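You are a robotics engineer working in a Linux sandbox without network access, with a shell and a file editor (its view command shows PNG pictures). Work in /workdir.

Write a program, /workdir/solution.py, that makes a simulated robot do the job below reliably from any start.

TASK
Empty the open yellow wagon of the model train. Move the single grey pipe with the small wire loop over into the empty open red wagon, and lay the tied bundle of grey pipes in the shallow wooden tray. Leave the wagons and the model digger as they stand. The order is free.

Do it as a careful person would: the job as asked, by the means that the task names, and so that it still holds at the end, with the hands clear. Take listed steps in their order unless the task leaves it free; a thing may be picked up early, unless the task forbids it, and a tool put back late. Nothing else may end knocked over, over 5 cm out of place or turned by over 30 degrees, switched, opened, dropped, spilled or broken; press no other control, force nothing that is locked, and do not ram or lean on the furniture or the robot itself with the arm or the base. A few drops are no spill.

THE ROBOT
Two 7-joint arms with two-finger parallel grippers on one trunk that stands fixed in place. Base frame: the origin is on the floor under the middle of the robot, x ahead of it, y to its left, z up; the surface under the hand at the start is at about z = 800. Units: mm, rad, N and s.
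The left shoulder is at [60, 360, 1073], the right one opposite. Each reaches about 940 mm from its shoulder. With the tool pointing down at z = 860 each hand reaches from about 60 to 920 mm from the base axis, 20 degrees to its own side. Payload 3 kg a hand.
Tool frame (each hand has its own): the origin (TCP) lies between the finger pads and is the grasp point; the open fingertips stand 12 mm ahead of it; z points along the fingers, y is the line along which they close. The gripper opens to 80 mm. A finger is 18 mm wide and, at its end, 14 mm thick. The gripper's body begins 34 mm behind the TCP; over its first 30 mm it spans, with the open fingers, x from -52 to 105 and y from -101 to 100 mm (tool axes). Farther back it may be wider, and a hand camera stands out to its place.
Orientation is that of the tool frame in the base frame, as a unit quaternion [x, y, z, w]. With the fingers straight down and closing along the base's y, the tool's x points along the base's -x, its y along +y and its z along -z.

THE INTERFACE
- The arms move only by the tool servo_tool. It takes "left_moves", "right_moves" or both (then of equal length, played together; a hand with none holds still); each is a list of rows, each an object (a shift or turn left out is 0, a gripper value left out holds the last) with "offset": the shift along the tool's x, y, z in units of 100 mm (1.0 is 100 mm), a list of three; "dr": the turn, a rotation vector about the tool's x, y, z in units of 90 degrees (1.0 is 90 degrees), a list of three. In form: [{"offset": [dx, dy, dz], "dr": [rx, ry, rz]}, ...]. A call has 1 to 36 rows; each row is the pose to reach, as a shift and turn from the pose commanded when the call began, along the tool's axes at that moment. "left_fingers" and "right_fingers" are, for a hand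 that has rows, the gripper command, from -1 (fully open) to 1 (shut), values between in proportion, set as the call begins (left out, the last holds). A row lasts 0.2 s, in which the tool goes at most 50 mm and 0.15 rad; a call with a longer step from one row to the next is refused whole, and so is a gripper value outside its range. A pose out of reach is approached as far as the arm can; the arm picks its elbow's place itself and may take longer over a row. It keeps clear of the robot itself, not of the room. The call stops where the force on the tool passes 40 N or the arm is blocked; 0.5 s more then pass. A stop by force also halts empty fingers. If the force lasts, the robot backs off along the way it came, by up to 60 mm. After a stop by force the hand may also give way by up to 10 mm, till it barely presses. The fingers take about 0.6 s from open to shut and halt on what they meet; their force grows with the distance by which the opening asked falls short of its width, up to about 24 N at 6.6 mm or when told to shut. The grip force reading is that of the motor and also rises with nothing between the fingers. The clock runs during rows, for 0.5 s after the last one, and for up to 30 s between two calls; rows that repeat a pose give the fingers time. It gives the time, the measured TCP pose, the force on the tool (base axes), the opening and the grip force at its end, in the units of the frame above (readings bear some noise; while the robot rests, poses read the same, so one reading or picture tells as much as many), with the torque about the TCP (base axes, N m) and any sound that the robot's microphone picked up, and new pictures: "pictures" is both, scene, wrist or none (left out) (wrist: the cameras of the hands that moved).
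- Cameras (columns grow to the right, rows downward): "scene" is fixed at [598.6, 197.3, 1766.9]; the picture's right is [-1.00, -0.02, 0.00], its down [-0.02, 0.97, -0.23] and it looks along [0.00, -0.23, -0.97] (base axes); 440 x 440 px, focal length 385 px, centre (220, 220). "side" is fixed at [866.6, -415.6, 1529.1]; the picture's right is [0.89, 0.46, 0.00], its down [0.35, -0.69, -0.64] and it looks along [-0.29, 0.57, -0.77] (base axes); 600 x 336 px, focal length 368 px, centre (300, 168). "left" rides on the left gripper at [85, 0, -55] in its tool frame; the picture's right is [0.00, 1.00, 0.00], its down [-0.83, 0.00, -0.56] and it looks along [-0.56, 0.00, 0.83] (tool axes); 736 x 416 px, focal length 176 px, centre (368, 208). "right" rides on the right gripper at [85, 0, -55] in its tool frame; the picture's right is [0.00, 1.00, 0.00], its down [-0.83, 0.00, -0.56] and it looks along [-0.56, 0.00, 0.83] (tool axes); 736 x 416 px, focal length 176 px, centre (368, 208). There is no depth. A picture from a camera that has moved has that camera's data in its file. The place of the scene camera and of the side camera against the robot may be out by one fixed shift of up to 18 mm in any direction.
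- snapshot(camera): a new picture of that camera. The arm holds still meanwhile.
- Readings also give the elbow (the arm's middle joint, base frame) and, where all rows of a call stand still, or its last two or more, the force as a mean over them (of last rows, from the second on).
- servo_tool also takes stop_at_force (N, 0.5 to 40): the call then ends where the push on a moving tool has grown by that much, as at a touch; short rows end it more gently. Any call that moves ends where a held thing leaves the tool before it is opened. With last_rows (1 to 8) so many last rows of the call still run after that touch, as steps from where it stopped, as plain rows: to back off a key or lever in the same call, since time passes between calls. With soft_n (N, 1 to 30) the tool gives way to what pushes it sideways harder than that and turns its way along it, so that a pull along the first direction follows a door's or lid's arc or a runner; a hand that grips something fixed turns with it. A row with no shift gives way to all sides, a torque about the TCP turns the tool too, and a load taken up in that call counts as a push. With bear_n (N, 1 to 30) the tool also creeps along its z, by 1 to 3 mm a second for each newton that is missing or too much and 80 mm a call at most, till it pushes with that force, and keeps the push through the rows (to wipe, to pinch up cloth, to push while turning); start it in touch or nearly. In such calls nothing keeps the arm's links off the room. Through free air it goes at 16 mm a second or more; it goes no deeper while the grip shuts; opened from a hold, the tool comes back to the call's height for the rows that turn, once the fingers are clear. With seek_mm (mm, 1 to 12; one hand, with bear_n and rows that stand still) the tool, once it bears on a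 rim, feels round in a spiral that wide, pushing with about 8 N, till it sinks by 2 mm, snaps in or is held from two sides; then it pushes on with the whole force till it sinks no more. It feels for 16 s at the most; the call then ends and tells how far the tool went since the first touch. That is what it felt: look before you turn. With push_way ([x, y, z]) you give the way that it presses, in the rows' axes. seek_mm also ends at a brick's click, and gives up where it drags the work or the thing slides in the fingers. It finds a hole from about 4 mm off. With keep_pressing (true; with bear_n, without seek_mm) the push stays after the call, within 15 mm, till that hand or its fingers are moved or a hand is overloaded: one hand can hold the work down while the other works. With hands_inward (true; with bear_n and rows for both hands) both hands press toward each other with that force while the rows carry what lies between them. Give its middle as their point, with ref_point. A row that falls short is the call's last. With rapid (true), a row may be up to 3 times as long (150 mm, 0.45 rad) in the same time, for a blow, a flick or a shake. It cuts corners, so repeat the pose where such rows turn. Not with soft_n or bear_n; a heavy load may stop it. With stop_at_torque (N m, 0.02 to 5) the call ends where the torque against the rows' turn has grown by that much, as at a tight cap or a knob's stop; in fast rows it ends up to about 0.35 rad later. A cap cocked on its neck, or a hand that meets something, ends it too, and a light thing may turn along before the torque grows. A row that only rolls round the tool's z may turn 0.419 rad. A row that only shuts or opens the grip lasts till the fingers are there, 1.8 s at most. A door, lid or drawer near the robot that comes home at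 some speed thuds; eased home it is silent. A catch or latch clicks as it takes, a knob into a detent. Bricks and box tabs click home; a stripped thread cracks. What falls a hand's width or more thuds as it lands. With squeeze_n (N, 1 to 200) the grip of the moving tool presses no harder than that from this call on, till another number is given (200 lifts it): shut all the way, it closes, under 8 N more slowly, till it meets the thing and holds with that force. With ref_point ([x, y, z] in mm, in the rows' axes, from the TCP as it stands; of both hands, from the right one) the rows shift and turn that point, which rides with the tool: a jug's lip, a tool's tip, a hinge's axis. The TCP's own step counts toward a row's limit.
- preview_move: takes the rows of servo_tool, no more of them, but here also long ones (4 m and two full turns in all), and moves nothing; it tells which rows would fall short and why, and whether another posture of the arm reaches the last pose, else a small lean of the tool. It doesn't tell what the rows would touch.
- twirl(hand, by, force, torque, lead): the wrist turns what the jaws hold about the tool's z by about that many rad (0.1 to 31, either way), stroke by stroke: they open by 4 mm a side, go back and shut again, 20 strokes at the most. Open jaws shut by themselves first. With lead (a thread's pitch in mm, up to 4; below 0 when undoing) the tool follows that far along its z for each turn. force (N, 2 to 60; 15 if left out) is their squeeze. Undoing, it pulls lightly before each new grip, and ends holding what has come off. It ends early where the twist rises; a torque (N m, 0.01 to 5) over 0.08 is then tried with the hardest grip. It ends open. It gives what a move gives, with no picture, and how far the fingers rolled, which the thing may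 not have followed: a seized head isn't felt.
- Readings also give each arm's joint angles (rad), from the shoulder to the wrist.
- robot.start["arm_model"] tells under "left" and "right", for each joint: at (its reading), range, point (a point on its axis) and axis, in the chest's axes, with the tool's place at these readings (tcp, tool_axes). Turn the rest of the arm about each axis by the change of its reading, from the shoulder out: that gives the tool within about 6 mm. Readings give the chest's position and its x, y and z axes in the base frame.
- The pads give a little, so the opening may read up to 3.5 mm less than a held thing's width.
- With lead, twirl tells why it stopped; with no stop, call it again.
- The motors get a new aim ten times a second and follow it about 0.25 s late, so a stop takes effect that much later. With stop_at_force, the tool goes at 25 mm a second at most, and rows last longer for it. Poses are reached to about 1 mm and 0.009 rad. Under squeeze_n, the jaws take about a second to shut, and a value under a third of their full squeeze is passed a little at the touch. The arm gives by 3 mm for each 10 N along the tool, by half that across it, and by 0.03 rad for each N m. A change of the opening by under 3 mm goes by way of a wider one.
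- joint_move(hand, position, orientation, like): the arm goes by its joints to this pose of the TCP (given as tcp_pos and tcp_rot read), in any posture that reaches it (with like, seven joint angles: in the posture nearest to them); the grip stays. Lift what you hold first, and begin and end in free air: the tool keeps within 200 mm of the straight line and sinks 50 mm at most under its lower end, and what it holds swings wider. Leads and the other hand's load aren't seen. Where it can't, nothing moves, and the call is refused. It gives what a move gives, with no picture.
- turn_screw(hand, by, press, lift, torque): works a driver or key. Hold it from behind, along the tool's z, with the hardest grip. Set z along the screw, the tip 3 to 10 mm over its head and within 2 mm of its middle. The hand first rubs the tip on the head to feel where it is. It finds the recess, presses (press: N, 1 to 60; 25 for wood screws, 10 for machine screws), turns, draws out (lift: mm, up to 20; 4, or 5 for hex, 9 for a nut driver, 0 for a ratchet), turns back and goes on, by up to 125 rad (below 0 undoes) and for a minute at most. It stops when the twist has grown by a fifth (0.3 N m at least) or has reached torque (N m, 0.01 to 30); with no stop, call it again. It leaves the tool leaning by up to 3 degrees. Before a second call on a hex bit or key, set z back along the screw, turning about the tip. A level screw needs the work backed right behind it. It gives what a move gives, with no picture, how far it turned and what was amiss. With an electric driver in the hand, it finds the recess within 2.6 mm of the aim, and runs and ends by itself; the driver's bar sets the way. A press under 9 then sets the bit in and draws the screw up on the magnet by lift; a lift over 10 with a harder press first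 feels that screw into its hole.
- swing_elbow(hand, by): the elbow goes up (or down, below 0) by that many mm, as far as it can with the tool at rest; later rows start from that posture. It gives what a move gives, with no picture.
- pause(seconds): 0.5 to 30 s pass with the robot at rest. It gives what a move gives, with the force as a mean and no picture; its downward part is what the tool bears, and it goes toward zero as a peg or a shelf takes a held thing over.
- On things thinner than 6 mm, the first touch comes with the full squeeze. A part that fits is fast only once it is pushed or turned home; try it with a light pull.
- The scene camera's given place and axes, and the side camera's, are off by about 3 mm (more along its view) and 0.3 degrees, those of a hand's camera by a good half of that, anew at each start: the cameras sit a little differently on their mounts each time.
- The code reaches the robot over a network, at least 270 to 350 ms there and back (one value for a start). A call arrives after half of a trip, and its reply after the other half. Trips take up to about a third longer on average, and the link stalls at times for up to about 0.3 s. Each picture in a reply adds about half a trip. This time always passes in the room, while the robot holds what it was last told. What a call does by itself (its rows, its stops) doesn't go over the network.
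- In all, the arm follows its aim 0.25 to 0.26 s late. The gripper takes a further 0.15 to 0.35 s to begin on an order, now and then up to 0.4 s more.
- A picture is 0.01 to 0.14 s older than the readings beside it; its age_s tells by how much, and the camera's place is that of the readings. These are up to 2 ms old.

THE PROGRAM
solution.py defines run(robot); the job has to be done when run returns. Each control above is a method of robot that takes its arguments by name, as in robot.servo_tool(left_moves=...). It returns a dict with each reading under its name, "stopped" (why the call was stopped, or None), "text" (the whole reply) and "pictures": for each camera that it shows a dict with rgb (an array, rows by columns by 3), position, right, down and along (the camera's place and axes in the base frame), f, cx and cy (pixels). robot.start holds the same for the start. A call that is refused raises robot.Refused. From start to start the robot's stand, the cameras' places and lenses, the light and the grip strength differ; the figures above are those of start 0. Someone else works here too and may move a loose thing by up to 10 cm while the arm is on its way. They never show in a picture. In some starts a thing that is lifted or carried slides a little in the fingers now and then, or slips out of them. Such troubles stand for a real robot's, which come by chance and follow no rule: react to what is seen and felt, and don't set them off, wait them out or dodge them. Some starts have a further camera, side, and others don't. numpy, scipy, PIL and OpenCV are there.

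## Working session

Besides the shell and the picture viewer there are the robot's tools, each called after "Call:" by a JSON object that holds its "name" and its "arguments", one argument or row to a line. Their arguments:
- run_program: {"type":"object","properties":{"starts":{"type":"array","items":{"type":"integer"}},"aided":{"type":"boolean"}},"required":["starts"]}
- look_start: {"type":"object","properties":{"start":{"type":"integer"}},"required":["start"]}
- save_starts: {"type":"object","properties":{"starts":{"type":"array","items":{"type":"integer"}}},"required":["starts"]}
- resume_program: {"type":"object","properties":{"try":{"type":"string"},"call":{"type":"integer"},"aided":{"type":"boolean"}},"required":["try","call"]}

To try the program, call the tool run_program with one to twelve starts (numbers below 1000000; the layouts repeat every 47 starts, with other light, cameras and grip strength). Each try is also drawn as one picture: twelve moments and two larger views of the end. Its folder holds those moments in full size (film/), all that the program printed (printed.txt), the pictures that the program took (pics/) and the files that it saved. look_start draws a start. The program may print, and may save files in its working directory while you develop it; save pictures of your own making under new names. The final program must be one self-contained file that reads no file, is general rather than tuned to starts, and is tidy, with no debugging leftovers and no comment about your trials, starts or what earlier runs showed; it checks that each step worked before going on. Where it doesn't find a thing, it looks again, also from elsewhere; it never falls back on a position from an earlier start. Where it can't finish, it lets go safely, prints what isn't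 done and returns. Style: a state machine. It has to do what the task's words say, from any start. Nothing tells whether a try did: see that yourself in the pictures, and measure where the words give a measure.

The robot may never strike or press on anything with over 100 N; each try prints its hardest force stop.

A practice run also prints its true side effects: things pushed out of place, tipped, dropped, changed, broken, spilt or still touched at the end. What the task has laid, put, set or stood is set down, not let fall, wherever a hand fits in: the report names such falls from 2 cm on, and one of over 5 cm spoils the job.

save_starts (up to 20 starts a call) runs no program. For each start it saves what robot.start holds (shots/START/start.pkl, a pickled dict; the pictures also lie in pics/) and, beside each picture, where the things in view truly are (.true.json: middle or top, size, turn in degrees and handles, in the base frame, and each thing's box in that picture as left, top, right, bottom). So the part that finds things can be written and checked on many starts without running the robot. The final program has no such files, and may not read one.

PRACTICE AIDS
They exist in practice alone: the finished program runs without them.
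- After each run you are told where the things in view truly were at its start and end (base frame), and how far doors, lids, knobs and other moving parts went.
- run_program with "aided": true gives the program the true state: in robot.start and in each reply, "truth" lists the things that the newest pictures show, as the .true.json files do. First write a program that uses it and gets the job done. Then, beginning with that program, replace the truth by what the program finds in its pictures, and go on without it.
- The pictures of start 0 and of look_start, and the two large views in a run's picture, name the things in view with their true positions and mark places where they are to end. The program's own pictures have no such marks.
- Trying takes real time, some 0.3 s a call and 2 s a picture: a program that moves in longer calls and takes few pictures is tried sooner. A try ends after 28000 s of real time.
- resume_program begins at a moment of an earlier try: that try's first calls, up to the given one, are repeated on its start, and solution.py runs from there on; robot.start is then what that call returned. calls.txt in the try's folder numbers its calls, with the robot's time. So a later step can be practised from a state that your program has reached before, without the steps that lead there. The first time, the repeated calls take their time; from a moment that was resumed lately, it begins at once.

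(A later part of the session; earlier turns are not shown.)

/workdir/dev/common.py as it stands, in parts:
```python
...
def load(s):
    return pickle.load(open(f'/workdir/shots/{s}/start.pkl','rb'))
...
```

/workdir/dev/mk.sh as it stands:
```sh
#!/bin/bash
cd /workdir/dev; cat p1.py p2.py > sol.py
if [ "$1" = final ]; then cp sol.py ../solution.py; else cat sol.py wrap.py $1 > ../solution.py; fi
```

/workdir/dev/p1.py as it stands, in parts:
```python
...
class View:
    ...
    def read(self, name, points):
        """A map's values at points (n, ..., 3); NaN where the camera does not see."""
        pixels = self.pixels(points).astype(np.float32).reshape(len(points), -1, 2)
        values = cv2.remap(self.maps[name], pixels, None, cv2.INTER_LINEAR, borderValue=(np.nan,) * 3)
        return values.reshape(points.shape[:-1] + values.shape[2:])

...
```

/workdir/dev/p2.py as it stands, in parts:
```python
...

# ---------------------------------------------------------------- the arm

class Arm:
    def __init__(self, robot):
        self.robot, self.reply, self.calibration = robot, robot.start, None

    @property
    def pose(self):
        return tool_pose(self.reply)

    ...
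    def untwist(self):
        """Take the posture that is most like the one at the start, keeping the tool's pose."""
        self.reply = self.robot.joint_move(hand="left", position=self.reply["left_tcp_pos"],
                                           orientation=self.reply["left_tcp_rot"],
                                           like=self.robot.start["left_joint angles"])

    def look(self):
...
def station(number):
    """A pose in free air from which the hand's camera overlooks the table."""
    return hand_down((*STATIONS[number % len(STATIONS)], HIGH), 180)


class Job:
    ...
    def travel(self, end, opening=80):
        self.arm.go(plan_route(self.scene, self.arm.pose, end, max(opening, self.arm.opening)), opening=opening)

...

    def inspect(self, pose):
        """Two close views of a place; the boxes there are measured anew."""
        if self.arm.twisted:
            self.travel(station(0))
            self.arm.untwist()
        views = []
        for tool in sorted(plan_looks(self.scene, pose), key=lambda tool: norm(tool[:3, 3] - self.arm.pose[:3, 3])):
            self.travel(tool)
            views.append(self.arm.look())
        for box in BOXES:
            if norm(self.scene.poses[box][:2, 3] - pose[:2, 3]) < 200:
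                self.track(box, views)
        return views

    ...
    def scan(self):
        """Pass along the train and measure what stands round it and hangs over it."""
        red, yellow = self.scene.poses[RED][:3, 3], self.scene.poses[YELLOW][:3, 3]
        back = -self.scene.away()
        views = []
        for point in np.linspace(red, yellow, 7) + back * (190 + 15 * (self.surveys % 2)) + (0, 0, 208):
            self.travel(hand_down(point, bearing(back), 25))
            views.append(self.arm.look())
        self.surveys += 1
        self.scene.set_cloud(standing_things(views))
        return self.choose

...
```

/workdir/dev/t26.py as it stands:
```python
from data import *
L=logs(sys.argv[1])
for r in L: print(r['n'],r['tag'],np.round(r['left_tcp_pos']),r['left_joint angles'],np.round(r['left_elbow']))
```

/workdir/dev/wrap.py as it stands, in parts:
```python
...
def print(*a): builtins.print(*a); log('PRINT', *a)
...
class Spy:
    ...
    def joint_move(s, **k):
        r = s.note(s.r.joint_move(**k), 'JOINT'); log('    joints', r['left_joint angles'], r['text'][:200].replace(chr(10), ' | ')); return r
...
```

```bash
cd /workdir/dev; cat p1.py
```

```text
"""Empty the yellow wagon: the tied bundle goes into the tray, the looped pipe into the red wagon.

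The left hand does the work and looks with its own camera. Wagons, tray, pipe and bundle are found
by fitting their shapes to the pictures; whatever else stands near the track is measured by stereo
and kept clear of. Lengths are in mm, angles in degrees, poses are 4 x 4 matrices in the base frame.
"""
import itertools
from collections import namedtuple

import cv2
import numpy as np
from numpy.linalg import inv, norm
from scipy.spatial import cKDTree
from scipy.spatial.transform import Rotation

TABLE = 800.0
RADIUS = 10.0
SOCKET = 11.5


# ---------------------------------------------------------------- geometry

def frame(origin=(0, 0, 0), yaw=0.0, pitch=0.0, roll=0.0):
    pose = np.eye(4)
    pose[:3, :3] = Rotation.from_euler("ZYX", [yaw, pitch, roll], degrees=True).as_matrix()
    pose[:3, 3] = origin
    return pose


def angles(pose):
    """Yaw, pitch and roll."""
    return Rotation.from_matrix(pose[:3, :3]).as_euler("ZYX", degrees=True)


def apply(pose, points):
    return np.asarray(points, float) @ pose[:3, :3].T + pose[:3, 3]


def shifted(pose, by):
    return frame(by) @ pose


def between(start, end, step, turn=7.0):
    """Even steps from one pose to another, the last of them being the end."""
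    twist = Rotation.from_matrix(start[:3, :3].T @ end[:3, :3]).as_rotvec()
    shift = end[:3, 3] - start[:3, 3]
    count = int(max(norm(shift) / step, np.degrees(norm(twist)) / turn)) + 1
    poses = []
    for part in np.arange(1, count + 1) / count:
        pose = shifted(start, shift * part)
        pose[:3, :3] = start[:3, :3] @ Rotation.from_rotvec(twist * part).as_matrix()
        poses.append(pose)
    return poses


def bearing(direction):
    return np.degrees(np.arctan2(direction[1], direction[0]))


def hand_down(point, heading, lean=0.0):
    """The tool pointing down, its camera on the side of the heading, leaning to that side."""
    return frame(point, heading, lean, 180)


def toward_camera(pose):
    """A long thing's pose with x turned to the end on which the left hand carries its camera easily."""
    return pose if (angles(pose)[0] - 45) % 360 < 180 else pose @ frame(yaw=180)


def level(pose):
    return frame(pose[:3, 3], angles(pose)[0])


def grid(xs, ys, zs):
    return np.array(list(itertools.product(xs, ys, zs)), float)


def unit(vectors):
    return vectors / np.maximum(norm(vectors, axis=-1, keepdims=True), 1e-9)


def ramp(values, zero, one):
    return np.clip((values - zero) / (one - zero), 0, 1)


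def tool_pose(reply, hand="left"):
    pose = frame(reply[hand + "_tcp_pos"])
    pose[:3, :3] = Rotation.from_quat(reply[hand + "_tcp_rot"]).as_matrix()
    return pose


# ---------------------------------------------------------------- pictures

class View:
    """A picture of the left hand's camera, as colour maps that can be read at points in space."""

    def __init__(self, reply, calibration=None):
        picture = reply["pictures"]["left"]
        self.tool, self.opening = tool_pose(reply), reply["left_opening"]
        self.place = np.array(picture["position"], float)
        self.axes = np.array([picture[name] for name in ("right", "down", "along")], float)
        self.focal = picture["f"]
        self.centre = np.array([picture["cx"], picture["cy"]]) - 0.5
        rgb = cv2.GaussianBlur(picture["rgb"].astype(np.float32), (0, 0), 0.7) + 4
        self.maps = {"rgb": rgb}
        self.calibration = cast, column = calibration or (self.colour_cast(), self.finger_column())
        pads = apply(self.tool, (7, 0, 4))
        error = (self.pixels(pads)[0] - column) * ((pads - self.place) @ self.axes[2]) / self.focal
        self.place += self.axes[0] * error
        rgb /= cast
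        red, green, blue = np.log(rgb).transpose(2, 0, 1)
        warm, ruddy = green - blue, red - green
        self.maps.update(
            blue=blue.copy(),
            grey=ramp(np.maximum(warm, ruddy), 0.2, -0.02),
            yellow=ramp(warm, 0.3, 1.0) * ramp(ruddy, 0.15, 0.3),
            red=ramp(ruddy - warm, 0.05, 0.3),
            wood=ramp(warm + ruddy, 0.35, 0.65) * ramp(warm, 1.0, 0.8) * ramp(warm - ruddy, -0.1, 0.05))
        hidden = self.hand_outline(rgb.shape[:2])
        for values in self.maps.values():
            values[hidden] = np.nan

    def colour_cast(self):
        """Read off the hand's white body along the picture's lower edge."""
        body = self.maps["rgb"][-45:-5, 150:-150].reshape(-1, 3)
        logs = np.log(body[body.max(1) <= np.median(body.max(1))])
        return np.exp(np.median(logs - logs.mean(1, keepdims=True), axis=0))

    def finger_column(self):
        """The column about which the two fingers mirror; it shows how the camera sits on its mount."""
        pad = grid([7], np.arange(-4, 20, 0.25) + self.opening / 2, range(-8, 16)).reshape(-1, 24, 3)
        offsets = np.arange(-8, 8.1, 0.25)
        points = np.array([[pad * [1, side, 1] + [0, offset, 0] for side in (-1, 1)] for offset in offsets])
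        edges = np.abs(np.diff(np.log(self.read("rgb", apply(self.tool, points)) + 6), axis=2)).mean(-1)
        edges = edges.reshape(len(offsets), 2, -1)
        edges = unit(edges - edges.mean(-1, keepdims=True))
        offset = offsets[(edges[:, 0] * edges[:, 1]).sum(-1).argmax()]
        return self.pixels(apply(self.tool, (7, offset, 4)))[0]

    def hand_outline(self, shape):
        pad = grid((-8, 7), (1, 14), (12, -5))
        shank = np.r_[grid((-8, 7), (8, 14), (0,)), grid((-10, 11), (13, 27), (-34,))]
        parts = [(part + [0, self.opening / 2, 0]) * [1, side, 1] for part in (pad, shank) for side in (-1, 1)]
        mask = np.zeros(shape, np.uint8)
        for part in parts:
            hull = cv2.convexHull(self.pixels(apply(self.tool, part)).round().astype(np.int32))
            cv2.fillConvexPoly(mask, hull, 1)
        mask[int(self.pixels(apply(self.tool, (16, 0, -34)))[1]):] = 1
        return cv2.dilate(mask, np.ones((3, 3), np.uint8)) > 0

    def pixels(self, points):
        seen = (points - self.place) @ self.axes.T
        return seen[..., :2] * (self.focal / np.maximum(seen[..., 2:], 1.0)) + self.centre

    def read(self, name, points):
        """A map's values at points (n, ..., 3); NaN where the camera does not see."""
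        pixels = self.pixels(points).astype(np.float32).reshape(len(points), -1, 2)
        values = cv2.remap(self.maps[name], pixels, None, cv2.INTER_LINEAR, borderValue=(np.nan,) * 3)
        return values.reshape(points.shape[:-1] + values.shape[2:])

    def read_on(self, name, poses, points):
        """The same for points (n or 1, ..., 3) that are given in the axes of n poses."""
        placed = points.reshape(len(points), -1, 3) @ poses[:, :3, :3].transpose(0, 2, 1) + poses[:, None, :3, 3]
        return self.read(name, placed.reshape((len(poses),) + points.shape[1:]))

    def eye(self, poses):
        """The camera's place in the axes of each pose."""
        return np.einsum("nji,nj->ni", poses[:, :3, :3], self.place - poses[:, :3, 3])


# ---------------------------------------------------------------- shapes

class Box:
    """An open box of one colour. Its origin is the middle of its bed; x runs along it."""

    def __init__(self, name, colour, size, wall, bed, rim, foot, seen):
        self.name, self.colour, self.size = name, colour, np.array(size, float)
        self.inside = self.size / 2 - wall
        self.bed, self.rim, self.foot, self.seen = bed, rim, foot, seen
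        run = np.linspace(-0.9, 0.9, 14)
        sides = [(run, 0 * run + s) for s in (-1, 1)] + [(0 * run + s, run) for s in (-1, 1)]
        self.outline = np.concatenate([np.c_[x, y] for x, y in sides]) * self.size / 2
        self.outward = np.repeat([[0, -1], [0, 1], [-1, 0], [1, 0]], len(run), axis=0)
        (length, width), (x, y) = self.size / 2, self.inside
        self.walls = np.r_[grid(np.arange(-length, length, 4), (-width, -y, y, width), (rim, rim - 8)),
                           grid((-length, -x, x, length), np.arange(-width, width, 4), (rim, rim - 8))]

    def score(self, view, poses):
        """How sharply the colour ends along the box's outline."""
        facing = ((view.eye(poses)[:, None, :2] - self.outline) * self.outward).sum(2) > 0
        gaps = np.array([[-1.0], [1.0]]) * [1.5, 4.0, 8.0]
        points = np.empty((len(poses), len(self.outline), 2, 3, 3))
        points[..., :2] = self.outline[:, None, None] + self.outward[:, None, None] * gaps[..., None]
        points[..., 2] = np.where(facing, self.foot, self.rim)[..., None, None]
        values = view.read_on(self.colour, poses, points)
        return np.nan_to_num(values[:, :, 0] - values[:, :, 1]).mean((1, 2))


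class Load:
    """Parallel grey pipes with white wire or string round them.

    The origin is the middle of the top pipe's axis; x runs to the end with the sockets.
    """

    colour = "grey"

    def __init__(self, name, size, centres, ties, tie_radius, tie_weight, rest, opening, seen):
        self.name, self.size, self.centres = name, np.array(size, float), np.array(centres, float)
        self.tie_weight, self.rest, self.opening, self.seen = tie_weight, rest, opening, seen
        self.round = len(centres) == 1
        stations = np.linspace(-95, 72, 40 // (1 + len(centres)))
        self.stations = stations[np.abs(stations[:, None] - ties).min(1) > 6]
        turns = np.radians(np.arange(0, 360, 30))
        circle = np.c_[0 * turns, np.sin(turns), np.cos(turns)]
        self.radial = np.tile(circle, (2, 1))
        self.facing = np.repeat([[-1.0, 0, 0], [1.0, 0, 0]], len(circle), axis=0)
        self.rims = size[0] / 2 * self.facing + self.radial * np.repeat([[RADIUS], [SOCKET]], len(circle), axis=0)
        self.skins = np.array([(grid(np.linspace(-0.5, 0.5, 29) * size[0], [y], [z])[:, None] + RADIUS * circle)
                               for y, z in centres]).reshape(len(centres), -1, 3)
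        normals = np.r_[circle, circle[:1]][:, 1:]
        hull = self.centres[(normals @ self.centres.T).argmax(1)] + tie_radius * normals
        run = np.r_[0, np.cumsum(norm(np.diff(hull, axis=0), axis=1))]
        even = np.linspace(0, run[-1], 30, endpoint=False)
        self.ring = np.c_[np.interp(even, run, hull[:, 0]), np.interp(even, run, hull[:, 1])]
        self.ring_normals = (np.roll(self.ring, -1, 0) - np.roll(self.ring, 1, 0))[:, ::-1] * [-1, 1]
        self.ties = np.zeros((1, len(self.ring), len(ties), 3, 3))
        self.ties[..., 0] = np.array(ties)[:, None] + [0, -6, 6]
        self.ties[..., 1:] = self.ring[:, None, None]

    def score(self, view, poses):
        eye = view.eye(poses)
        facing = ((eye[:, None, 1:] - self.ring) * self.ring_normals).sum(-1) > 0
        blue = view.read_on("blue", poses, self.ties)
        white = np.nan_to_num(np.clip(blue[..., 0] - blue[..., 1:].max(-1), 0, 1)).mean(-1)
        return (0.75 * edge_evidence(view, poses, *self.sides(eye)) + 0.25 * edge_evidence(view, poses, *self.ends(eye))
                + self.tie_weight * (white * facing).sum(1) / np.maximum(facing.sum(1), 1))

    def sides(self, eye):
        """The lines along which each pipe turns away from the eye: points, outward, outline, visible."""
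        to_eye = eye[:, None, 1:] - self.centres
        sine = np.minimum(RADIUS / norm(to_eye, axis=-1, keepdims=True), 1)[:, :, None]
        toward = unit(to_eye)[:, :, None]
        normal = sine * toward + np.sqrt(1 - sine ** 2) * toward[..., ::-1] * [[-1, 1], [1, -1]]
        limb = (self.centres[:, None] + RADIUS * normal).reshape(len(eye), -1, 2)
        ray, others = unit(limb - eye[:, None, 1:])[:, :, None], self.centres - limb[:, :, None]
        crossed = np.abs(others[..., 0] * ray[..., 1] - others[..., 1] * ray[..., 0]) < RADIUS - 0.5
        covered = (crossed & ((others * ray).sum(-1) < 0)).any(-1)
        points = np.zeros(limb.shape[:2] + (len(self.stations), 3))
        outward = np.zeros_like(points)
        points[..., 0], points[..., 1:] = self.stations, limb[:, :, None]
        outward[..., 1:] = normal.reshape(len(eye), -1, 1, 2)
        flags = [np.repeat(flag, len(self.stations), axis=1) for flag in (~crossed.any(-1), ~covered)]
        return [points.reshape(len(eye), -1, 3), outward.reshape(len(eye), -1, 3)] + flags

    def ends(self, eye):
        """The same for the arcs that close the outline at both ends."""
        sight = eye[:, None] - self.rims
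        outline = ((sight * self.radial).sum(-1) > 0) != ((sight * self.facing).sum(-1) > 0)
        outward = unit(np.cross(np.cross(self.radial, self.facing), sight))
        outward *= np.sign((outward * (self.radial + self.facing)).sum(-1, keepdims=True))
        return np.broadcast_to(self.rims, sight.shape), outward, outline, outline


def edge_evidence(view, poses, points, outward, outline, visible):
    """How well a grey thing's edges show: a step in colour, with grey inside and less grey outside."""
    pixel = norm(points - view.eye(poses)[:, None], axis=-1, keepdims=True) / view.focal
    rgb = view.read_on("rgb", poses, points[:, :, None] + (outward * pixel)[:, :, None] * [[-1], [1]])
    step = np.nan_to_num(norm(rgb[:, :, 0] - rgb[:, :, 1], axis=-1) / (rgb.mean((2, 3)) + 15))
    gaps = np.array([[-1.5], [-4.0], [-7.5], [1.5], [4.0], [7.5]])
    grey = view.read_on("grey", poses, points[:, :, None] + outward[:, :, None] * gaps)
    contrast = np.nan_to_num(grey[..., :3] - grey[..., 3:]).mean(-1)
    evidence = 0.4 * np.log1p(3 * step) * np.nan_to_num(grey[..., 1]) * visible + contrast * outline
    return evidence.sum(1) / np.maximum(visible.sum(1), 1)


YELLOW = Box("yellow wagon", "yellow", (250, 94), wall=4, bed=52, rim=11, foot=-13, seen=0.32)
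RED = Box("red wagon", "red", (250, 94), wall=4, bed=52, rim=11, foot=-13, seen=0.4)
TRAY = Box("wooden tray", "wood", (250, 124), wall=6, bed=3, rim=17, foot=-3, seen=0.45)
BOXES = (YELLOW, RED, TRAY)
PIPE = Load("looped pipe", (200, 20), [(0, 0)], ties=[88], tie_radius=12, tie_weight=0.3,
            rest=frame((0, 0, 10.5), pitch=-0.6), opening=30, seen=0.55)
BUNDLE = Load("tied bundle", (208, 43), [(0, 0), (-11.5, -18.5), (11.5, -18.5)], ties=[-66.5, 37], tie_radius=11,
              tie_weight=0.6, rest=frame((0, 0, 30), pitch=-1.2), opening=36, seen=0.7)


# ---------------------------------------------------------------- finding things

def refine(model, views, pose, spread, rounds=16, count=120):
    """Shift and turn a shape (spread: along, then about its x, y, z) till it fits best: score, pose."""
    random = np.random.default_rng(0)
    mean, cover = np.zeros(6), np.eye(6)
    for _ in range(rounds):
        steps = random.multivariate_normal(mean, cover, count)
        steps[0] = mean
        moves = np.tile(np.eye(4), (count, 1, 1))
        moves[:, :3, 3] = (steps * spread)[:, :3]
        moves[:, :3, :3] = Rotation.from_rotvec((steps * spread)[:, 3:], degrees=True).as_matrix()
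        poses = pose @ moves
        scores = np.mean([model.score(view, poses) for view in views], axis=0)
        best = np.argsort(-scores)[:count // 7]
        cover = 0.5 * cover + 0.5 * (steps[best] - mean).T @ (steps[best] - mean) / len(best)
        mean = steps[best].mean(0)
    return scores[best[0]], poses[best[0]]


def likely_places(model, views, height, centre, reach, count, cell=4.0):
    """Where on a level plane a patch of a shape's colour and size stands out most: x, y and yaw."""
    run = np.arange(-reach - 140, reach + 141, cell)
    plane = np.dstack([*np.meshgrid(centre[0] + run, centre[1] + run), np.full((len(run),) * 2, height)])
    colour = np.ma.masked_invalid([view.read(model.colour, plane) for view in views]).mean(0)
    colour = colour.filled(0.5 if model.colour == "grey" else 0).astype(np.float32)
    x, y = np.meshgrid(*[np.arange(-140, 141, cell)] * 2)
    yaws, answers = np.arange(-90, 90, 5), []
    for yaw in np.radians(yaws):
        beyond = np.maximum(np.abs(x * np.cos(yaw) + y * np.sin(yaw)) - model.size[0] / 2,
                            np.abs(y * np.cos(yaw) - x * np.sin(yaw)) - model.size[1] / 2)
        inner, outer = (beyond < 0) & (beyond > -24), (beyond > 2) & (beyond < 14)
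        answers.append(cv2.filter2D(colour, -1, inner / inner.sum() - outer / outer.sum()))
    answer = np.where(norm(plane[..., :2] - centre[:2], axis=-1) <= reach, np.max(answers, axis=0), -1)
    places = []
    for _ in range(count):
        best = np.unravel_index(answer.argmax(), answer.shape)
        places.append((*plane[best][:2], yaws[np.argmax([a[best] for a in answers])]))
        answer[norm(plane - plane[best], axis=-1) < 35] = -1
    return places


def find_box(box, views, centre, reach, count):
    """Fits of a box round a point, the best first."""
    bed = TABLE + box.bed
    fits = [refine(box, views, frame((x, y, bed), yaw), (6, 6, 0, 0, 0, 2.5))
            for x, y, yaw in likely_places(box, views, bed + box.rim / 2, centre, reach, count)]
    return sorted(fits, key=lambda fit: -fit[0])


def find_load(model, views, centre, reach, count):
    """Fits of the pipe or the bundle round a point, on the table, on a wagon or between the two; the best first."""
    fits, roll = [], 0 if model.round else 8
    for ground in TABLE + np.array([3, 30, 55]):
        top = ground + model.rest[2, 3]
        for x, y, yaw in likely_places(model, views, (ground + RADIUS + top) / 2, centre, reach, count):
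            fits += [refine(model, views, frame((x, y, top), yaw + flip), (8, 7, 8, roll, 3, 3), rounds=9)
                     for flip in (0, 180)]
    fits.sort(key=lambda fit: -fit[0])
    fits = [refine(model, views, pose, (6, 3, 5, roll, 2.5, 1.5)) for _, pose in fits[:3 * count]]
    return sorted(fits, key=lambda fit: -fit[0])


def loop_lying(views, pose):
    """If the pipe's loop lies on its side, the sense (1 or -1) in which the pipe has rolled about its x; else 0."""
    rolls = np.arange(-108, 109, 6)
    trials = itertools.product(rolls, range(84, 93, 2), (-1, 0, 1))
    poses = np.array([pose @ frame((along, aside, 0), roll=roll) for roll, along, aside in trials])
    tip, feet = np.array([0, 0, 28.5]), np.array([[0, -11.0, 5], [0, 11.0, 5]])
    wires = tip + (feet - tip)[:, None] * np.linspace(0.05, 0.55, 9)[:, None]
    white = []
    for view in views:
        sight = wires - view.eye(poses)[:, None, None]
        across = unit(np.cross((feet - tip)[:, None], sight)) * norm(sight, axis=-1, keepdims=True) / view.focal
        blue = view.read_on("blue", poses, wires[:, :, None] + across[:, :, :, None] * [[0], [-2], [2]])
        white.append(np.nan_to_num(ramp(blue[..., 0] - blue[..., 1:].max(-1), 0, 0.15)))
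    shown = np.mean(white, axis=(0, 2, 3)).reshape(len(rolls), -1).max(1)
    standing, lying = shown * (np.abs(rolls) <= 42), shown * (np.abs(rolls) >= 60)
    return np.sign(rolls[lying.argmax()]) if lying.max() > 0.85 * standing.max() + 0.04 else 0


def sag(view, pose, along):
    """By how much the held pipe's far end hangs: the gleam on its top runs smoothly up to that end."""
    drops = np.arange(16, -5, -0.25)
    poses = np.array([pose @ frame((along, 0, 0), pitch=-drop) for drop in drops])
    top = np.array([[(-88 - along, y, np.sqrt(RADIUS ** 2 - y ** 2)) for y in np.linspace(-5, 5, 5)]])
    shade = np.log(view.read_on("rgb", poses, top))
    smooth = np.abs(shade[6:] + shade[:-6] - 2 * shade[3:-3]).mean((1, 2)) < 0.3
    return 0.0 if smooth.all() else max(drops[3 + smooth.argmin()], 0.0)


def standing_things(views):
    """Points on whatever stands above the wagons' rims, from a row of pictures matched with their neighbours."""
    depths = 1 / np.linspace(1 / 170, 1 / 560, 90)
    rows, columns = np.mgrid[120:350, 168:568]
    clouds = []
    for before, middle, after in zip(views, views[1:], views[2:]):
        rays = np.dstack([(np.dstack([columns, rows]) - middle.centre) / middle.focal, np.ones(rows.shape)])
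        rays = rays @ middle.axes
        own = np.log(middle.maps["rgb"][rows, columns])
        costs = np.empty((2, len(depths)) + rows.shape, np.float32)
        for (side, other), (k, depth) in itertools.product(enumerate((before, after)), enumerate(depths)):
            unlike = np.abs(np.log(other.read("rgb", middle.place + rays * depth)) - own).mean(2)
            costs[side, k] = cv2.blur(np.fmin(unlike, 0.4), (5, 5))
        cost = costs.mean(0)
        best = cost.argmin(0)
        rival = np.where(np.abs(np.arange(len(depths))[:, None, None] - best) > 5, cost, 1).min(0)
        sure = (np.ptp(costs.argmin(1), axis=0) <= 4) & (cost.min(0) < 0.9 * rival - 0.006)
        sure &= (best > 0) & (best < len(depths) - 1)
        cloud = (middle.place + rays * depths[best][..., None])[sure]
        clouds.append(cloud[cloud[:, 2] > TABLE + 68])
    points = np.concatenate(clouds)
    points = points[sum(cKDTree(cloud).query(points)[0] < 5 for cloud in clouds) >= 2]
    points = points[cKDTree(points).query_ball_point(points, 8, return_length=True) >= 20]
    points = np.unique((points / 4).round(), axis=0) * 4
    return points[cKDTree(points).query_ball_point(points, 16, return_length=True) >= 24]
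```

Call:
{"name": "save_starts", "arguments": {
  "starts": [40,41,42,43,44,45,46,47,48,49]
}}

```text
shots/40: start.pkl, pics/000_scene.true.json, pics/000_right.true.json, pics/000_left.true.json, pics/000_side.true.json
shots/41: start.pkl, pics/000_scene.true.json, pics/000_right.true.json, pics/000_left.true.json, pics/000_side.true.json
shots/42: start.pkl, pics/000_scene.true.json, pics/000_right.true.json, pics/000_left.true.json, pics/000_side.true.json
shots/43: start.pkl, pics/000_scene.true.json, pics/000_right.true.json, pics/000_left.true.json, pics/000_side.true.json
shots/44: start.pkl, pics/000_scene.true.json, pics/000_right.true.json, pics/000_left.true.json, pics/000_side.true.json
shots/45: start.pkl, pics/000_scene.true.json, pics/000_right.true.json, pics/000_left.true.json, pics/000_side.true.json
shots/46: start.pkl, pics/000_scene.true.json, pics/000_right.true.json, pics/000_left.true.json, pics/000_side.true.json
shots/47: start.pkl, pics/000_scene.true.json, pics/000_right.true.json, pics/000_left.true.json, pics/000_side.true.json
shots/48: start.pkl, pics/000_scene.true.json, pics/000_right.true.json, pics/000_left.true.json, pics/000_side.true.json
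shots/49: start.pkl, pics/000_scene.true.json, pics/000_right.true.json, pics/000_left.true.json, pics/000_side.true.json
```

```bash
cd /workdir/dev; python3 -c "
import pickle,numpy as np,os
for s in sorted(map(int,os.listdir('../shots'))):
    r=pickle.load(open(f'../shots/{s}/start.pkl','rb'))
    print(s,np.round(r['left_tcp_pos']),np.round(r['left_joint angles'],2),np.round(r['right_tcp_pos']),np.round(r['right_joint angles'],2))
print(r['arm_model']['left'])
"; python3 t26.py 023_start47 | head -40; cat data.py | head -30
```

```text
0 [ 546.  330. 1060.] [-0.01 -0.17  0.07  2.29  0.01  1.02  0.05] [ 523. -162. 1002.] [ 0.33 -0.04  0.08  2.31  0.    0.87  0.4 ]
1 [ 357.  657. 1009.] [-0.8  -0.3   0.01  2.57  0.    0.87 -0.79] [ 536. -254. 1084.] [ 0.1  -0.19  0.12  2.25  0.02  1.08  0.2 ]
2 [ 328.  683. 1030.] [-0.88 -0.34  0.    2.54  0.    0.93 -0.88] [ 647. -243. 1083.] [ 0.12  0.14  0.09  1.85 -0.01  1.14  0.21]
3 [ 607.  295. 1035.] [ 0.06  0.05  0.06  2.11 -0.    0.99  0.12] [ 562. -116. 1073.] [ 0.38  0.03  0.07  2.03 -0.    1.09  0.46]
4 [ 603.  338. 1057.] [0.04 0.   0.   2.1  0.   1.03 0.04] [ 629. -255. 1090.] [ 0.1   0.08  0.09  1.92 -0.01  1.14  0.19]
5 [ 583.  255. 1086.] [ 0.08 -0.05  0.12  2.09  0.01  1.1   0.19] [ 586. -209. 1034.] [ 0.2   0.04  0.08  2.12 -0.    0.98  0.28]
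6 [ 552.  253. 1028.] [ 0.09 -0.08  0.12  2.28  0.01  0.94  0.2 ] [ 622. -195. 1104.] [ 0.2   0.09  0.09  1.87 -0.01  1.18  0.29]
7 [ 560.  292. 1019.] [ 0.09 -0.07  0.04  2.29  0.    0.92  0.13] [ 615. -287. 1109.] [0.09 0.01 0.04 1.96 0.   1.18 0.13]
8 [ 623.  317. 1062.] [ 0.1   0.06 -0.02  2.02  0.    1.06  0.08] [ 526. -164. 1098.] [ 0.3  -0.14  0.1   2.17  0.02  1.12  0.39]
9 [ 576.  372. 1053.] [-0.02 -0.08 -0.    2.2   0.    1.01 -0.02] [ 614. -244. 1034.] [ 0.13  0.09  0.08  2.05 -0.01  1.    0.22]
10 [ 555.  239. 1038.] [ 0.11 -0.08  0.13  2.25  0.01  0.97  0.23] [ 614. -164. 1099.] [ 0.25  0.1   0.09  1.87 -0.01  1.17  0.35]
11 [ 570.  218. 1070.] [ 0.18 -0.05  0.09  2.13  0.    1.06  0.27] [ 599. -201. 1090.] [ 0.21  0.03  0.08  1.98 -0.    1.13  0.29]
12 [ 599.  316. 1060.] [ 0.08 -0.01  0.    2.11  0.    1.04  0.08] [ 658. -147. 1074.] [ 0.28  0.26  0.07  1.71 -0.02  1.16  0.35]
13 [ 590.  248. 1036.] [ 0.13  0.02  0.08  2.14 -0.    0.98  0.21] [ 652. -185. 1061.] [ 0.22  0.22  0.08  1.81 -0.02  1.11  0.3 ]
14 [ 493.  313. 1032.] [ 0.05 -0.29  0.06  2.49  0.02  0.94  0.09] [ 631. -218. 1038.] [ 0.17  0.15  0.08  1.96 -0.01  1.03  0.26]
15 [ 610.  291. 1072.] [ 0.06  0.02  0.07  2.04 -0.    1.08  0.13] [ 543. -144. 1055.] [ 0.35 -0.04  0.07  2.16  0.    1.02  0.42]
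16 [ 551.  207. 1039.] [ 0.21 -0.06  0.1   2.23  0.01  0.97  0.3 ] [ 547. -211. 1066.] [ 0.2  -0.11  0.1   2.21  0.01  1.04  0.29]
17 [ 582.  260. 1046.] [ 0.14 -0.02  0.05  2.16  0.    1.    0.19] [ 590. -192. 1004.] [ 0.21  0.1   0.1   2.13 -0.01  0.92  0.32]
18 [ 608.  304. 1065.] [0.1  0.02 0.   2.06 0.   1.06 0.1 ] [ 577. -151. 1068.] [ 0.31  0.03  0.08  2.04 -0.    1.07  0.39]
19 [ 518.  216. 1071.] [ 0.18 -0.2   0.12  2.29  0.03  1.04  0.28] [ 640. -271. 1013.] [ 0.1   0.18  0.06  2.   -0.01  0.97  0.16]
20 [ 589.  299. 1023.] [0.08 0.01 0.04 2.19 0.   0.94 0.12] [ 537. -165. 1070.] [ 0.3  -0.09  0.09  2.18  0.01  1.05  0.38]
21 [ 485.  240. 1111.] [ 0.13 -0.35  0.13  2.34  0.05  1.16  0.23] [ 493. -184. 1047.] [ 0.26 -0.21  0.12  2.37  0.03  0.98  0.36]
22 [ 485.  239. 1049.] [ 0.12 -0.3   0.15  2.45  0.05  0.99  0.24] [ 474. -209. 1080.] [ 0.19 -0.33  0.15  2.4   0.06  1.07  0.3 ]
23 [ 549.  250. 1045.] [ 0.11 -0.11  0.11  2.27  0.01  0.98  0.21] [ 493. -224. 1079.] [ 0.13 -0.29  0.16  2.36  0.05  1.07  0.26]
24 [ 613.  284. 1013.] [ 0.09  0.09  0.05  2.11 -0.    0.94  0.14] [ 598. -167. 1041.] [ 0.26  0.1   0.09  2.02 -0.01  1.02  0.35]
25 [ 547.  197. 1033.] [ 0.21 -0.06  0.11  2.24  0.01  0.96  0.32] [ 547. -231. 1013.] [ 0.17 -0.06  0.09  2.3   0.01  0.9   0.25]
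26 [ 479.  252. 1084.] [ 0.1  -0.36  0.14  2.41  0.05  1.09  0.21] [ 524.  -95. 1108.] [ 0.44 -0.07  0.08  2.05  0.    1.16  0.52]
27 [ 533.  365. 1016.] [-0.01 -0.15  0.    2.4   0.    0.9  -0.01] [ 504. -175. 1003.] [ 0.31 -0.11  0.08  2.39  0.01  0.86  0.39]
28 [ 560.  226. 1097.] [ 0.15 -0.11  0.11  2.13  0.01  1.12  0.25] [ 606. -276. 1063.] [ 0.08  0.02  0.07  2.06 -0.    1.06  0.15]
29 [ 629.  260. 1068.] [ 0.12  0.09  0.06  1.96 -0.01  1.09  0.18] [ 508. -211. 1045.] [ 0.2  -0.19  0.12  2.36  0.03  0.97  0.3 ]
30 [ 585.  329. 1066.] [ 0.05 -0.06  0.01  2.15  0.    1.05  0.06] [ 622. -307. 1048.] [0.09 0.07 0.   2.04 0.   1.03 0.09]
31 [ 510.  238. 1085.] [ 0.12 -0.26  0.14  2.31  0.04  1.08  0.23] [ 500. -174. 1062.] [ 0.3  -0.2   0.1   2.32  0.02  1.02  0.38]
32 [ 550.  326. 1035.] [ 0.02 -0.13  0.05  2.31  0.01  0.96  0.06] [ 573. -203. 1081.] [ 0.2  -0.04  0.1   2.09  0.    1.09  0.29]
33 [ 604.  330. 1042.] [ 0.06  0.02 -0.    2.12  0.    1.    0.06] [ 579. -182. 1099.] [ 0.26 -0.02  0.07  2.02  0.    1.14  0.33]
34 [ 508.  240. 1051.] [ 0.12 -0.23  0.14  2.38  0.04  0.99  0.23] [ 570. -219. 1021.] [0.2  0.   0.07 2.2  0.   0.94 0.27]
35 [ 649.  236. 1107.] [ 0.12  0.14  0.09  1.8  -0.01  1.2   0.22] [ 498. -197. 1073.] [ 0.22 -0.24  0.13  2.33  0.04  1.05  0.33]
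40 [ 643.  263. 1070.] [ 0.09  0.13  0.08  1.91 -0.01  1.1   0.17] [ 527. -178. 1085.] [ 0.27 -0.15  0.1   2.2   0.02  1.09  0.36]
41 [ 474.  280. 1048.] [ 0.08 -0.35  0.11  2.51  0.04  0.99  0.15] [ 644. -176. 1062.] [ 0.24  0.2   0.07  1.83 -0.02  1.11  0.32]
42 [ 604.  242. 1052.] [ 0.13  0.04  0.08  2.06 -0.    1.03  0.22] [ 549. -169. 1005.] [ 0.3   0.01  0.08  2.24 -0.    0.89  0.37]
43 [ 603.  222. 1052.] [ 0.17  0.06  0.08  2.05 -0.    1.03  0.25] [ 623. -290. 1106.] [ 0.09  0.04  0.04  1.94 -0.    1.17  0.13]
44 [ 651.  237. 1046.] [ 0.12  0.19  0.09  1.89 -0.02  1.06  0.22] [ 575. -199. 1033.] [ 0.23  0.02  0.08  2.15 -0.    0.97  0.3 ]
45 [ 593.  250. 1030.] [ 0.12  0.03  0.08  2.14 -0.    0.97  0.21] [ 609. -179. 1106.] [ 0.24  0.07  0.08  1.89 -0.    1.18  0.32]
46 [ 543.  228. 1049.] [ 0.14 -0.12  0.12  2.26  0.02  1.    0.26] [ 569. -233. 1029.] [ 0.15 -0.02  0.09  2.21  0.    0.95  0.24]
47 [ 334.  678. 1014.] [-0.87 -0.31  0.01  2.56  0.    0.89 -0.86] [ 545. -159. 1058.] [ 0.31 -0.06  0.08  2.17  0.    1.03  0.39]
48 [ 519.  208. 1086.] [ 0.19 -0.2   0.12  2.26  0.03  1.09  0.3 ] [ 501. -200. 1064.] [ 0.22 -0.22  0.12  2.34  0.03  1.03  0.32]
49 [ 536.  324. 1097.] [ 0.   -0.23  0.07  2.26  0.02  1.11  0.06] [ 548. -117. 1056.] [0.39 0.01 0.07 2.1  0.   1.03 0.46]
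{'at': [0.00576, -0.22899, 0.06597, 2.25601, 0.01676, 1.11422, 0.06231], 'range': [[-2.86234, 2.86234], [-1.72788, 1.72788], [-2.86234, 2.86234], [0.10472, 3.03687], [-2.86234, 2.86234], [-0.57596, 3.12414], [-3.64774, 2.07694]], 'point': [[60.0, 360.0, 0.0], [60.0, 360.0, 0.0], [-11.7, 360.4, 307.8], [68.4, 354.5, 326.4], [448.6, 329.3, 231.2], [448.6, 329.3, 231.2], [536.4, 323.8, 124.1]], 'axis': [[0.0, 0.0, -1.0], [0.0058, 1.0, 0.0], [0.227, -0.0013, -0.9739], [0.0699, 0.9974, 0.0149], [-0.8958, 0.0562, 0.4409], [0.0626, 0.998, 0.0], [0.0, 0.0, 1.0]], 'slides': [False, False, False, False, False, False, False], 'tcp': [536.4, 323.8, 24.1], 'tool_axes': [[-1.0, 0.0002, 0.0], [0.0002, 1.0, 0.0], [0.0, 0.0, -1.0]]}
3 survey [ 449.  151. 1099.] [-0.489, -0.55, 0.864, 2.34, 0.438, 1.213, 0.133] [ -14.  251. 1368.]
5 scan [ 545.  -78. 1060.] [-1.194, -0.548, 1.852, 1.958, 0.351, 0.707, 0.539] [  66.  158. 1331.]
7 scan [ 549.  -19. 1059.] [-1.082, -0.463, 1.71, 2.114, 0.314, 0.625, 0.48] [  60.  188. 1352.]
9 scan [ 550.   30. 1060.] [-0.96, -0.407, 1.545, 2.225, 0.286, 0.574, 0.424] [  59.  211. 1368.]
11 scan [ 550.   82. 1060.] [-0.808, -0.387, 1.335, 2.332, 0.291, 0.532, 0.333] [  50.  230. 1374.]
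13 scan [ 551.  131. 1062.] [-0.703, -0.389, 1.161, 2.41, 0.326, 0.51, 0.222] [  41.  240. 1377.]
15 scan [ 551.  181. 1059.] [-0.63, -0.389, 1.011, 2.475, 0.368, 0.494, 0.098] [  35.  256. 1383.]
17 scan [ 551.  234. 1062.] [-0.586, -0.408, 0.874, 2.531, 0.401, 0.48, -0.024] [  30.  261. 1383.]
21 choose [460. -99. 938.] [-1.464, -0.515, 2.248, 1.955, 0.501, 0.909, -1.04] [ 102.  153. 1323.]
23 choose [536. -97. 938.] [-1.681, -0.649, 2.32, 1.733, 0.552, 1.004, -1.134] [ 149.  132. 1291.]
27 locate [705. 231. 987.] [-0.62, 0.653, 0.998, 1.702, -0.6, 1.124, -1.025] [ 287.  437. 1297.]
29 locate [778. 229. 987.] [-0.394, 0.852, 0.876, 1.297, -0.649, 1.285, -1.093] [ 338.  406. 1242.]
31 approach [730. 238. 932.] [-0.555, 0.787, 0.922, 1.627, -0.668, 1.07, -1.019] [ 316.  441. 1261.]
39 carry [725. 236. 921.] [-0.545, 0.778, 0.899, 1.653, -0.67, 1.044, -1.018] [ 318.  438. 1260.]
44 carry [666. 177. 920.] [-0.541, 0.674, 0.946, 1.85, -0.66, 0.965, -0.81] [ 296.  423. 1292.]
49 locate [ 627.  176. 1048.] [-0.67, 0.318, 1.073, 1.909, -0.314, 1.098, -0.977] [ 210.  388. 1362.]
51 locate [ 706.  179. 1049.] [-0.454, 0.572, 0.92, 1.567, -0.475, 1.237, -0.967] [ 281.  392. 1310.]
55 choose [609. -76. 988.] [-1.859, -0.712, 2.325, 1.484, 0.545, 1.182, -1.189] [ 188.  138. 1277.]
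57 choose [774.  55. 987.] [-2.363, -1.0, 2.386, 0.934, 0.623, 1.395, -1.384] [ 313.  194. 1193.]
61 locate [704. 230. 986.] [-0.604, 0.639, 0.974, 1.703, -0.579, 1.117, -1.03] [ 287.  432. 1300.]
63 locate [782. 234. 987.] [-0.387, 0.848, 0.855, 1.29, -0.632, 1.278, -1.112] [ 336.  406. 1243.]
65 approach [766. 323. 915.] [-0.71, 0.925, 0.948, 1.522, -0.541, 1.031, -1.286] [ 315.  494. 1225.]
75 carry [751. 324. 901.] [-0.749, 0.916, 0.956, 1.599, -0.548, 0.986, -1.279] [ 310.  502. 1225.]
77 carry [748. 285. 902.] [-0.728, 0.937, 0.983, 1.611, -0.506, 0.953, -1.264] [ 315.  497. 1224.]
79 carry [743. 223. 904.] [-0.658, 0.946, 0.997, 1.627, -0.518, 0.908, -1.176] [ 326.  478. 1220.]
81 carry [738. 164. 903.] [-0.552, 0.948, 0.977, 1.607, -0.522, 0.887, -1.103] [ 337.  448. 1221.]
83 carry [738.  99. 901.] [-0.384, 0.967, 0.925, 1.511, -0.538, 0.906, -1.002] [ 351.  405. 1211.]
85 carry [736.  36. 902.] [-0.237, 1.014, 0.906, 1.395, -0.583, 0.946, -0.916] [ 362.  370. 1197.]
87 carry [737.  13. 901.] [-0.162, 1.035, 0.883, 1.318, -0.588, 0.986, -0.892] [ 364.  346. 1188.]
95 locate [610. -63. 997.] [-1.855, -0.686, 2.311, 1.506, 0.527, 1.189, -1.208] [ 186.  141. 1283.]
97 locate [772.  54. 998.] [-2.365, -0.99, 2.384, 0.918, 0.616, 1.417, -1.384] [ 311.  192. 1195.]
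101 locate [619. 172. 966.] [-0.648, 0.456, 1.047, 2.016, -0.494, 0.944, -0.74] [ 243.  411. 1337.]
103 locate [694. 183. 965.] [-0.487, 0.644, 0.911, 1.716, -0.567, 1.073, -0.785] [ 294.  409. 1296.]
111 locate [621. 173. 965.] [-0.613, 0.443, 1.004, 2.009, -0.463, 0.941, -0.771] [ 245.  403. 1339.]
113 locate [695. 184. 967.] [-0.468, 0.623, 0.88, 1.719, -0.543, 1.058, -0.808] [ 292.  406. 1301.]
115 approach [616. 168. 879.] [-0.487, 0.541, 0.834, 2.105, -0.693, 0.682, -0.567] [ 273.  408. 1313.]
124 carry [618. 168. 878.] [-0.492, 0.546, 0.836, 2.105, -0.709, 0.675, -0.559] [ 273.  407. 1312.]
126 carry [587. 140. 877.] [-0.447, 0.508, 0.85, 2.159, -0.723, 0.674, -0.515] [ 270.  390. 1321.]
128 carry [543.  95. 876.] [-0.398, 0.463, 0.887, 2.243, -0.737, 0.621, -0.464] [ 257.  372. 1332.]
130 carry [499.  54. 879.] [-0.368, 0.44, 0.958, 2.293, -0.745, 0.621, -0.421] [ 251.  361. 1338.]
import sys,pickle; sys.path.insert(0,'/workdir/dev')
import numpy as np
from PIL import Image, ImageDraw
np.set_printoptions(precision=1,suppress=True,linewidth=200)
def logs(run):
    import cv2
    L=pickle.load(open(f'/workdir/runs/{run}/log.pkl','rb'))
    for r in L:
        for p in r['pictures'].values():
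            if 'png' in p: p['rgb']=cv2.imdecode(p.pop('png'),1)
    return L
R6=[f'006_start{s}' for s in (2,3,4,5,7,8,10,11,13,14,15,16)]
def tr(r,name,top=False):
    t=[t for t in r['truth'] if t['name'].startswith(name) and (('top' in t)==top) and (top or 'size' in t)]
    return t[0] if t else None
def mont(ims,cols,out='/workdir/dev/m0.png'):
    ims=[Image.fromarray(i) if isinstance(i,np.ndarray) else i for i in ims]
    w=max(i.width for i in ims); h=max(i.height for i in ims)
    M=Image.new('RGB',(w*cols,h*((len(ims)+cols-1)//cols)))
    for k,i in enumerate(ims): M.paste(i,(w*(k%cols),h*(k//cols)))
    M.save(out)
from scipy.spatial.transform import Rotation
def ang(T): return Rotation.from_matrix(T[:3,:3]).as_euler('ZYX',degrees=True)
def show(T): return np.r_[T[:3,3],ang(T)]
def by(L,tag,k=0): return [r for r in L if r['tag']==tag][k]
```

```bash
cd /workdir/dev; python3 - <<'E'
s=open('p2.py').read()
s=s.replace('''        """Take the posture that is most like the one at the start, keeping the tool's pose."""
        self.reply = self.robot.joint_move(hand="left", position=self.reply["left_tcp_pos"],
                                           orientation=self.reply["left_tcp_rot"],
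                                           like=self.robot.start["left_joint angles"])
''','''        """Take a plain posture with the elbow up, keeping the tool's pose."""
        self.reply = self.robot.joint_move(hand="left", position=self.reply["left_tcp_pos"],
                                           orientation=self.reply["left_tcp_rot"], like=ELBOW_UP)
''')
s=s.replace('''# ---------------------------------------------------------------- the arm

''','''# ---------------------------------------------------------------- the arm

ELBOW_UP = [0.25, -0.35, 0.25, 2.35, 0.1, 1.1, 0.4]


''')
s=s.replace('''    def inspect(self, pose):
        """Two close views of a place; the boxes there are measured anew."""
        if self.arm.twisted:
            self.travel(station(0))
            self.arm.untwist()
''','''    def mend_posture(self):
        if self.arm.twisted:
            self.travel(station(0))
            self.arm.untwist()

    def inspect(self, pose):
        """Two close views of a place; the boxes there are measured anew."""
        self.mend_posture()
''')
s=s.replace('''        """Pass along the train and measure what stands round it and hangs over it."""
''','''        """Pass along the train and measure what stands round it and hangs over it."""
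        self.mend_posture()
''')
open('p2.py','w').write(s)
E
./mk.sh; python3 -c "import sol"
```

```text
(no output)
```

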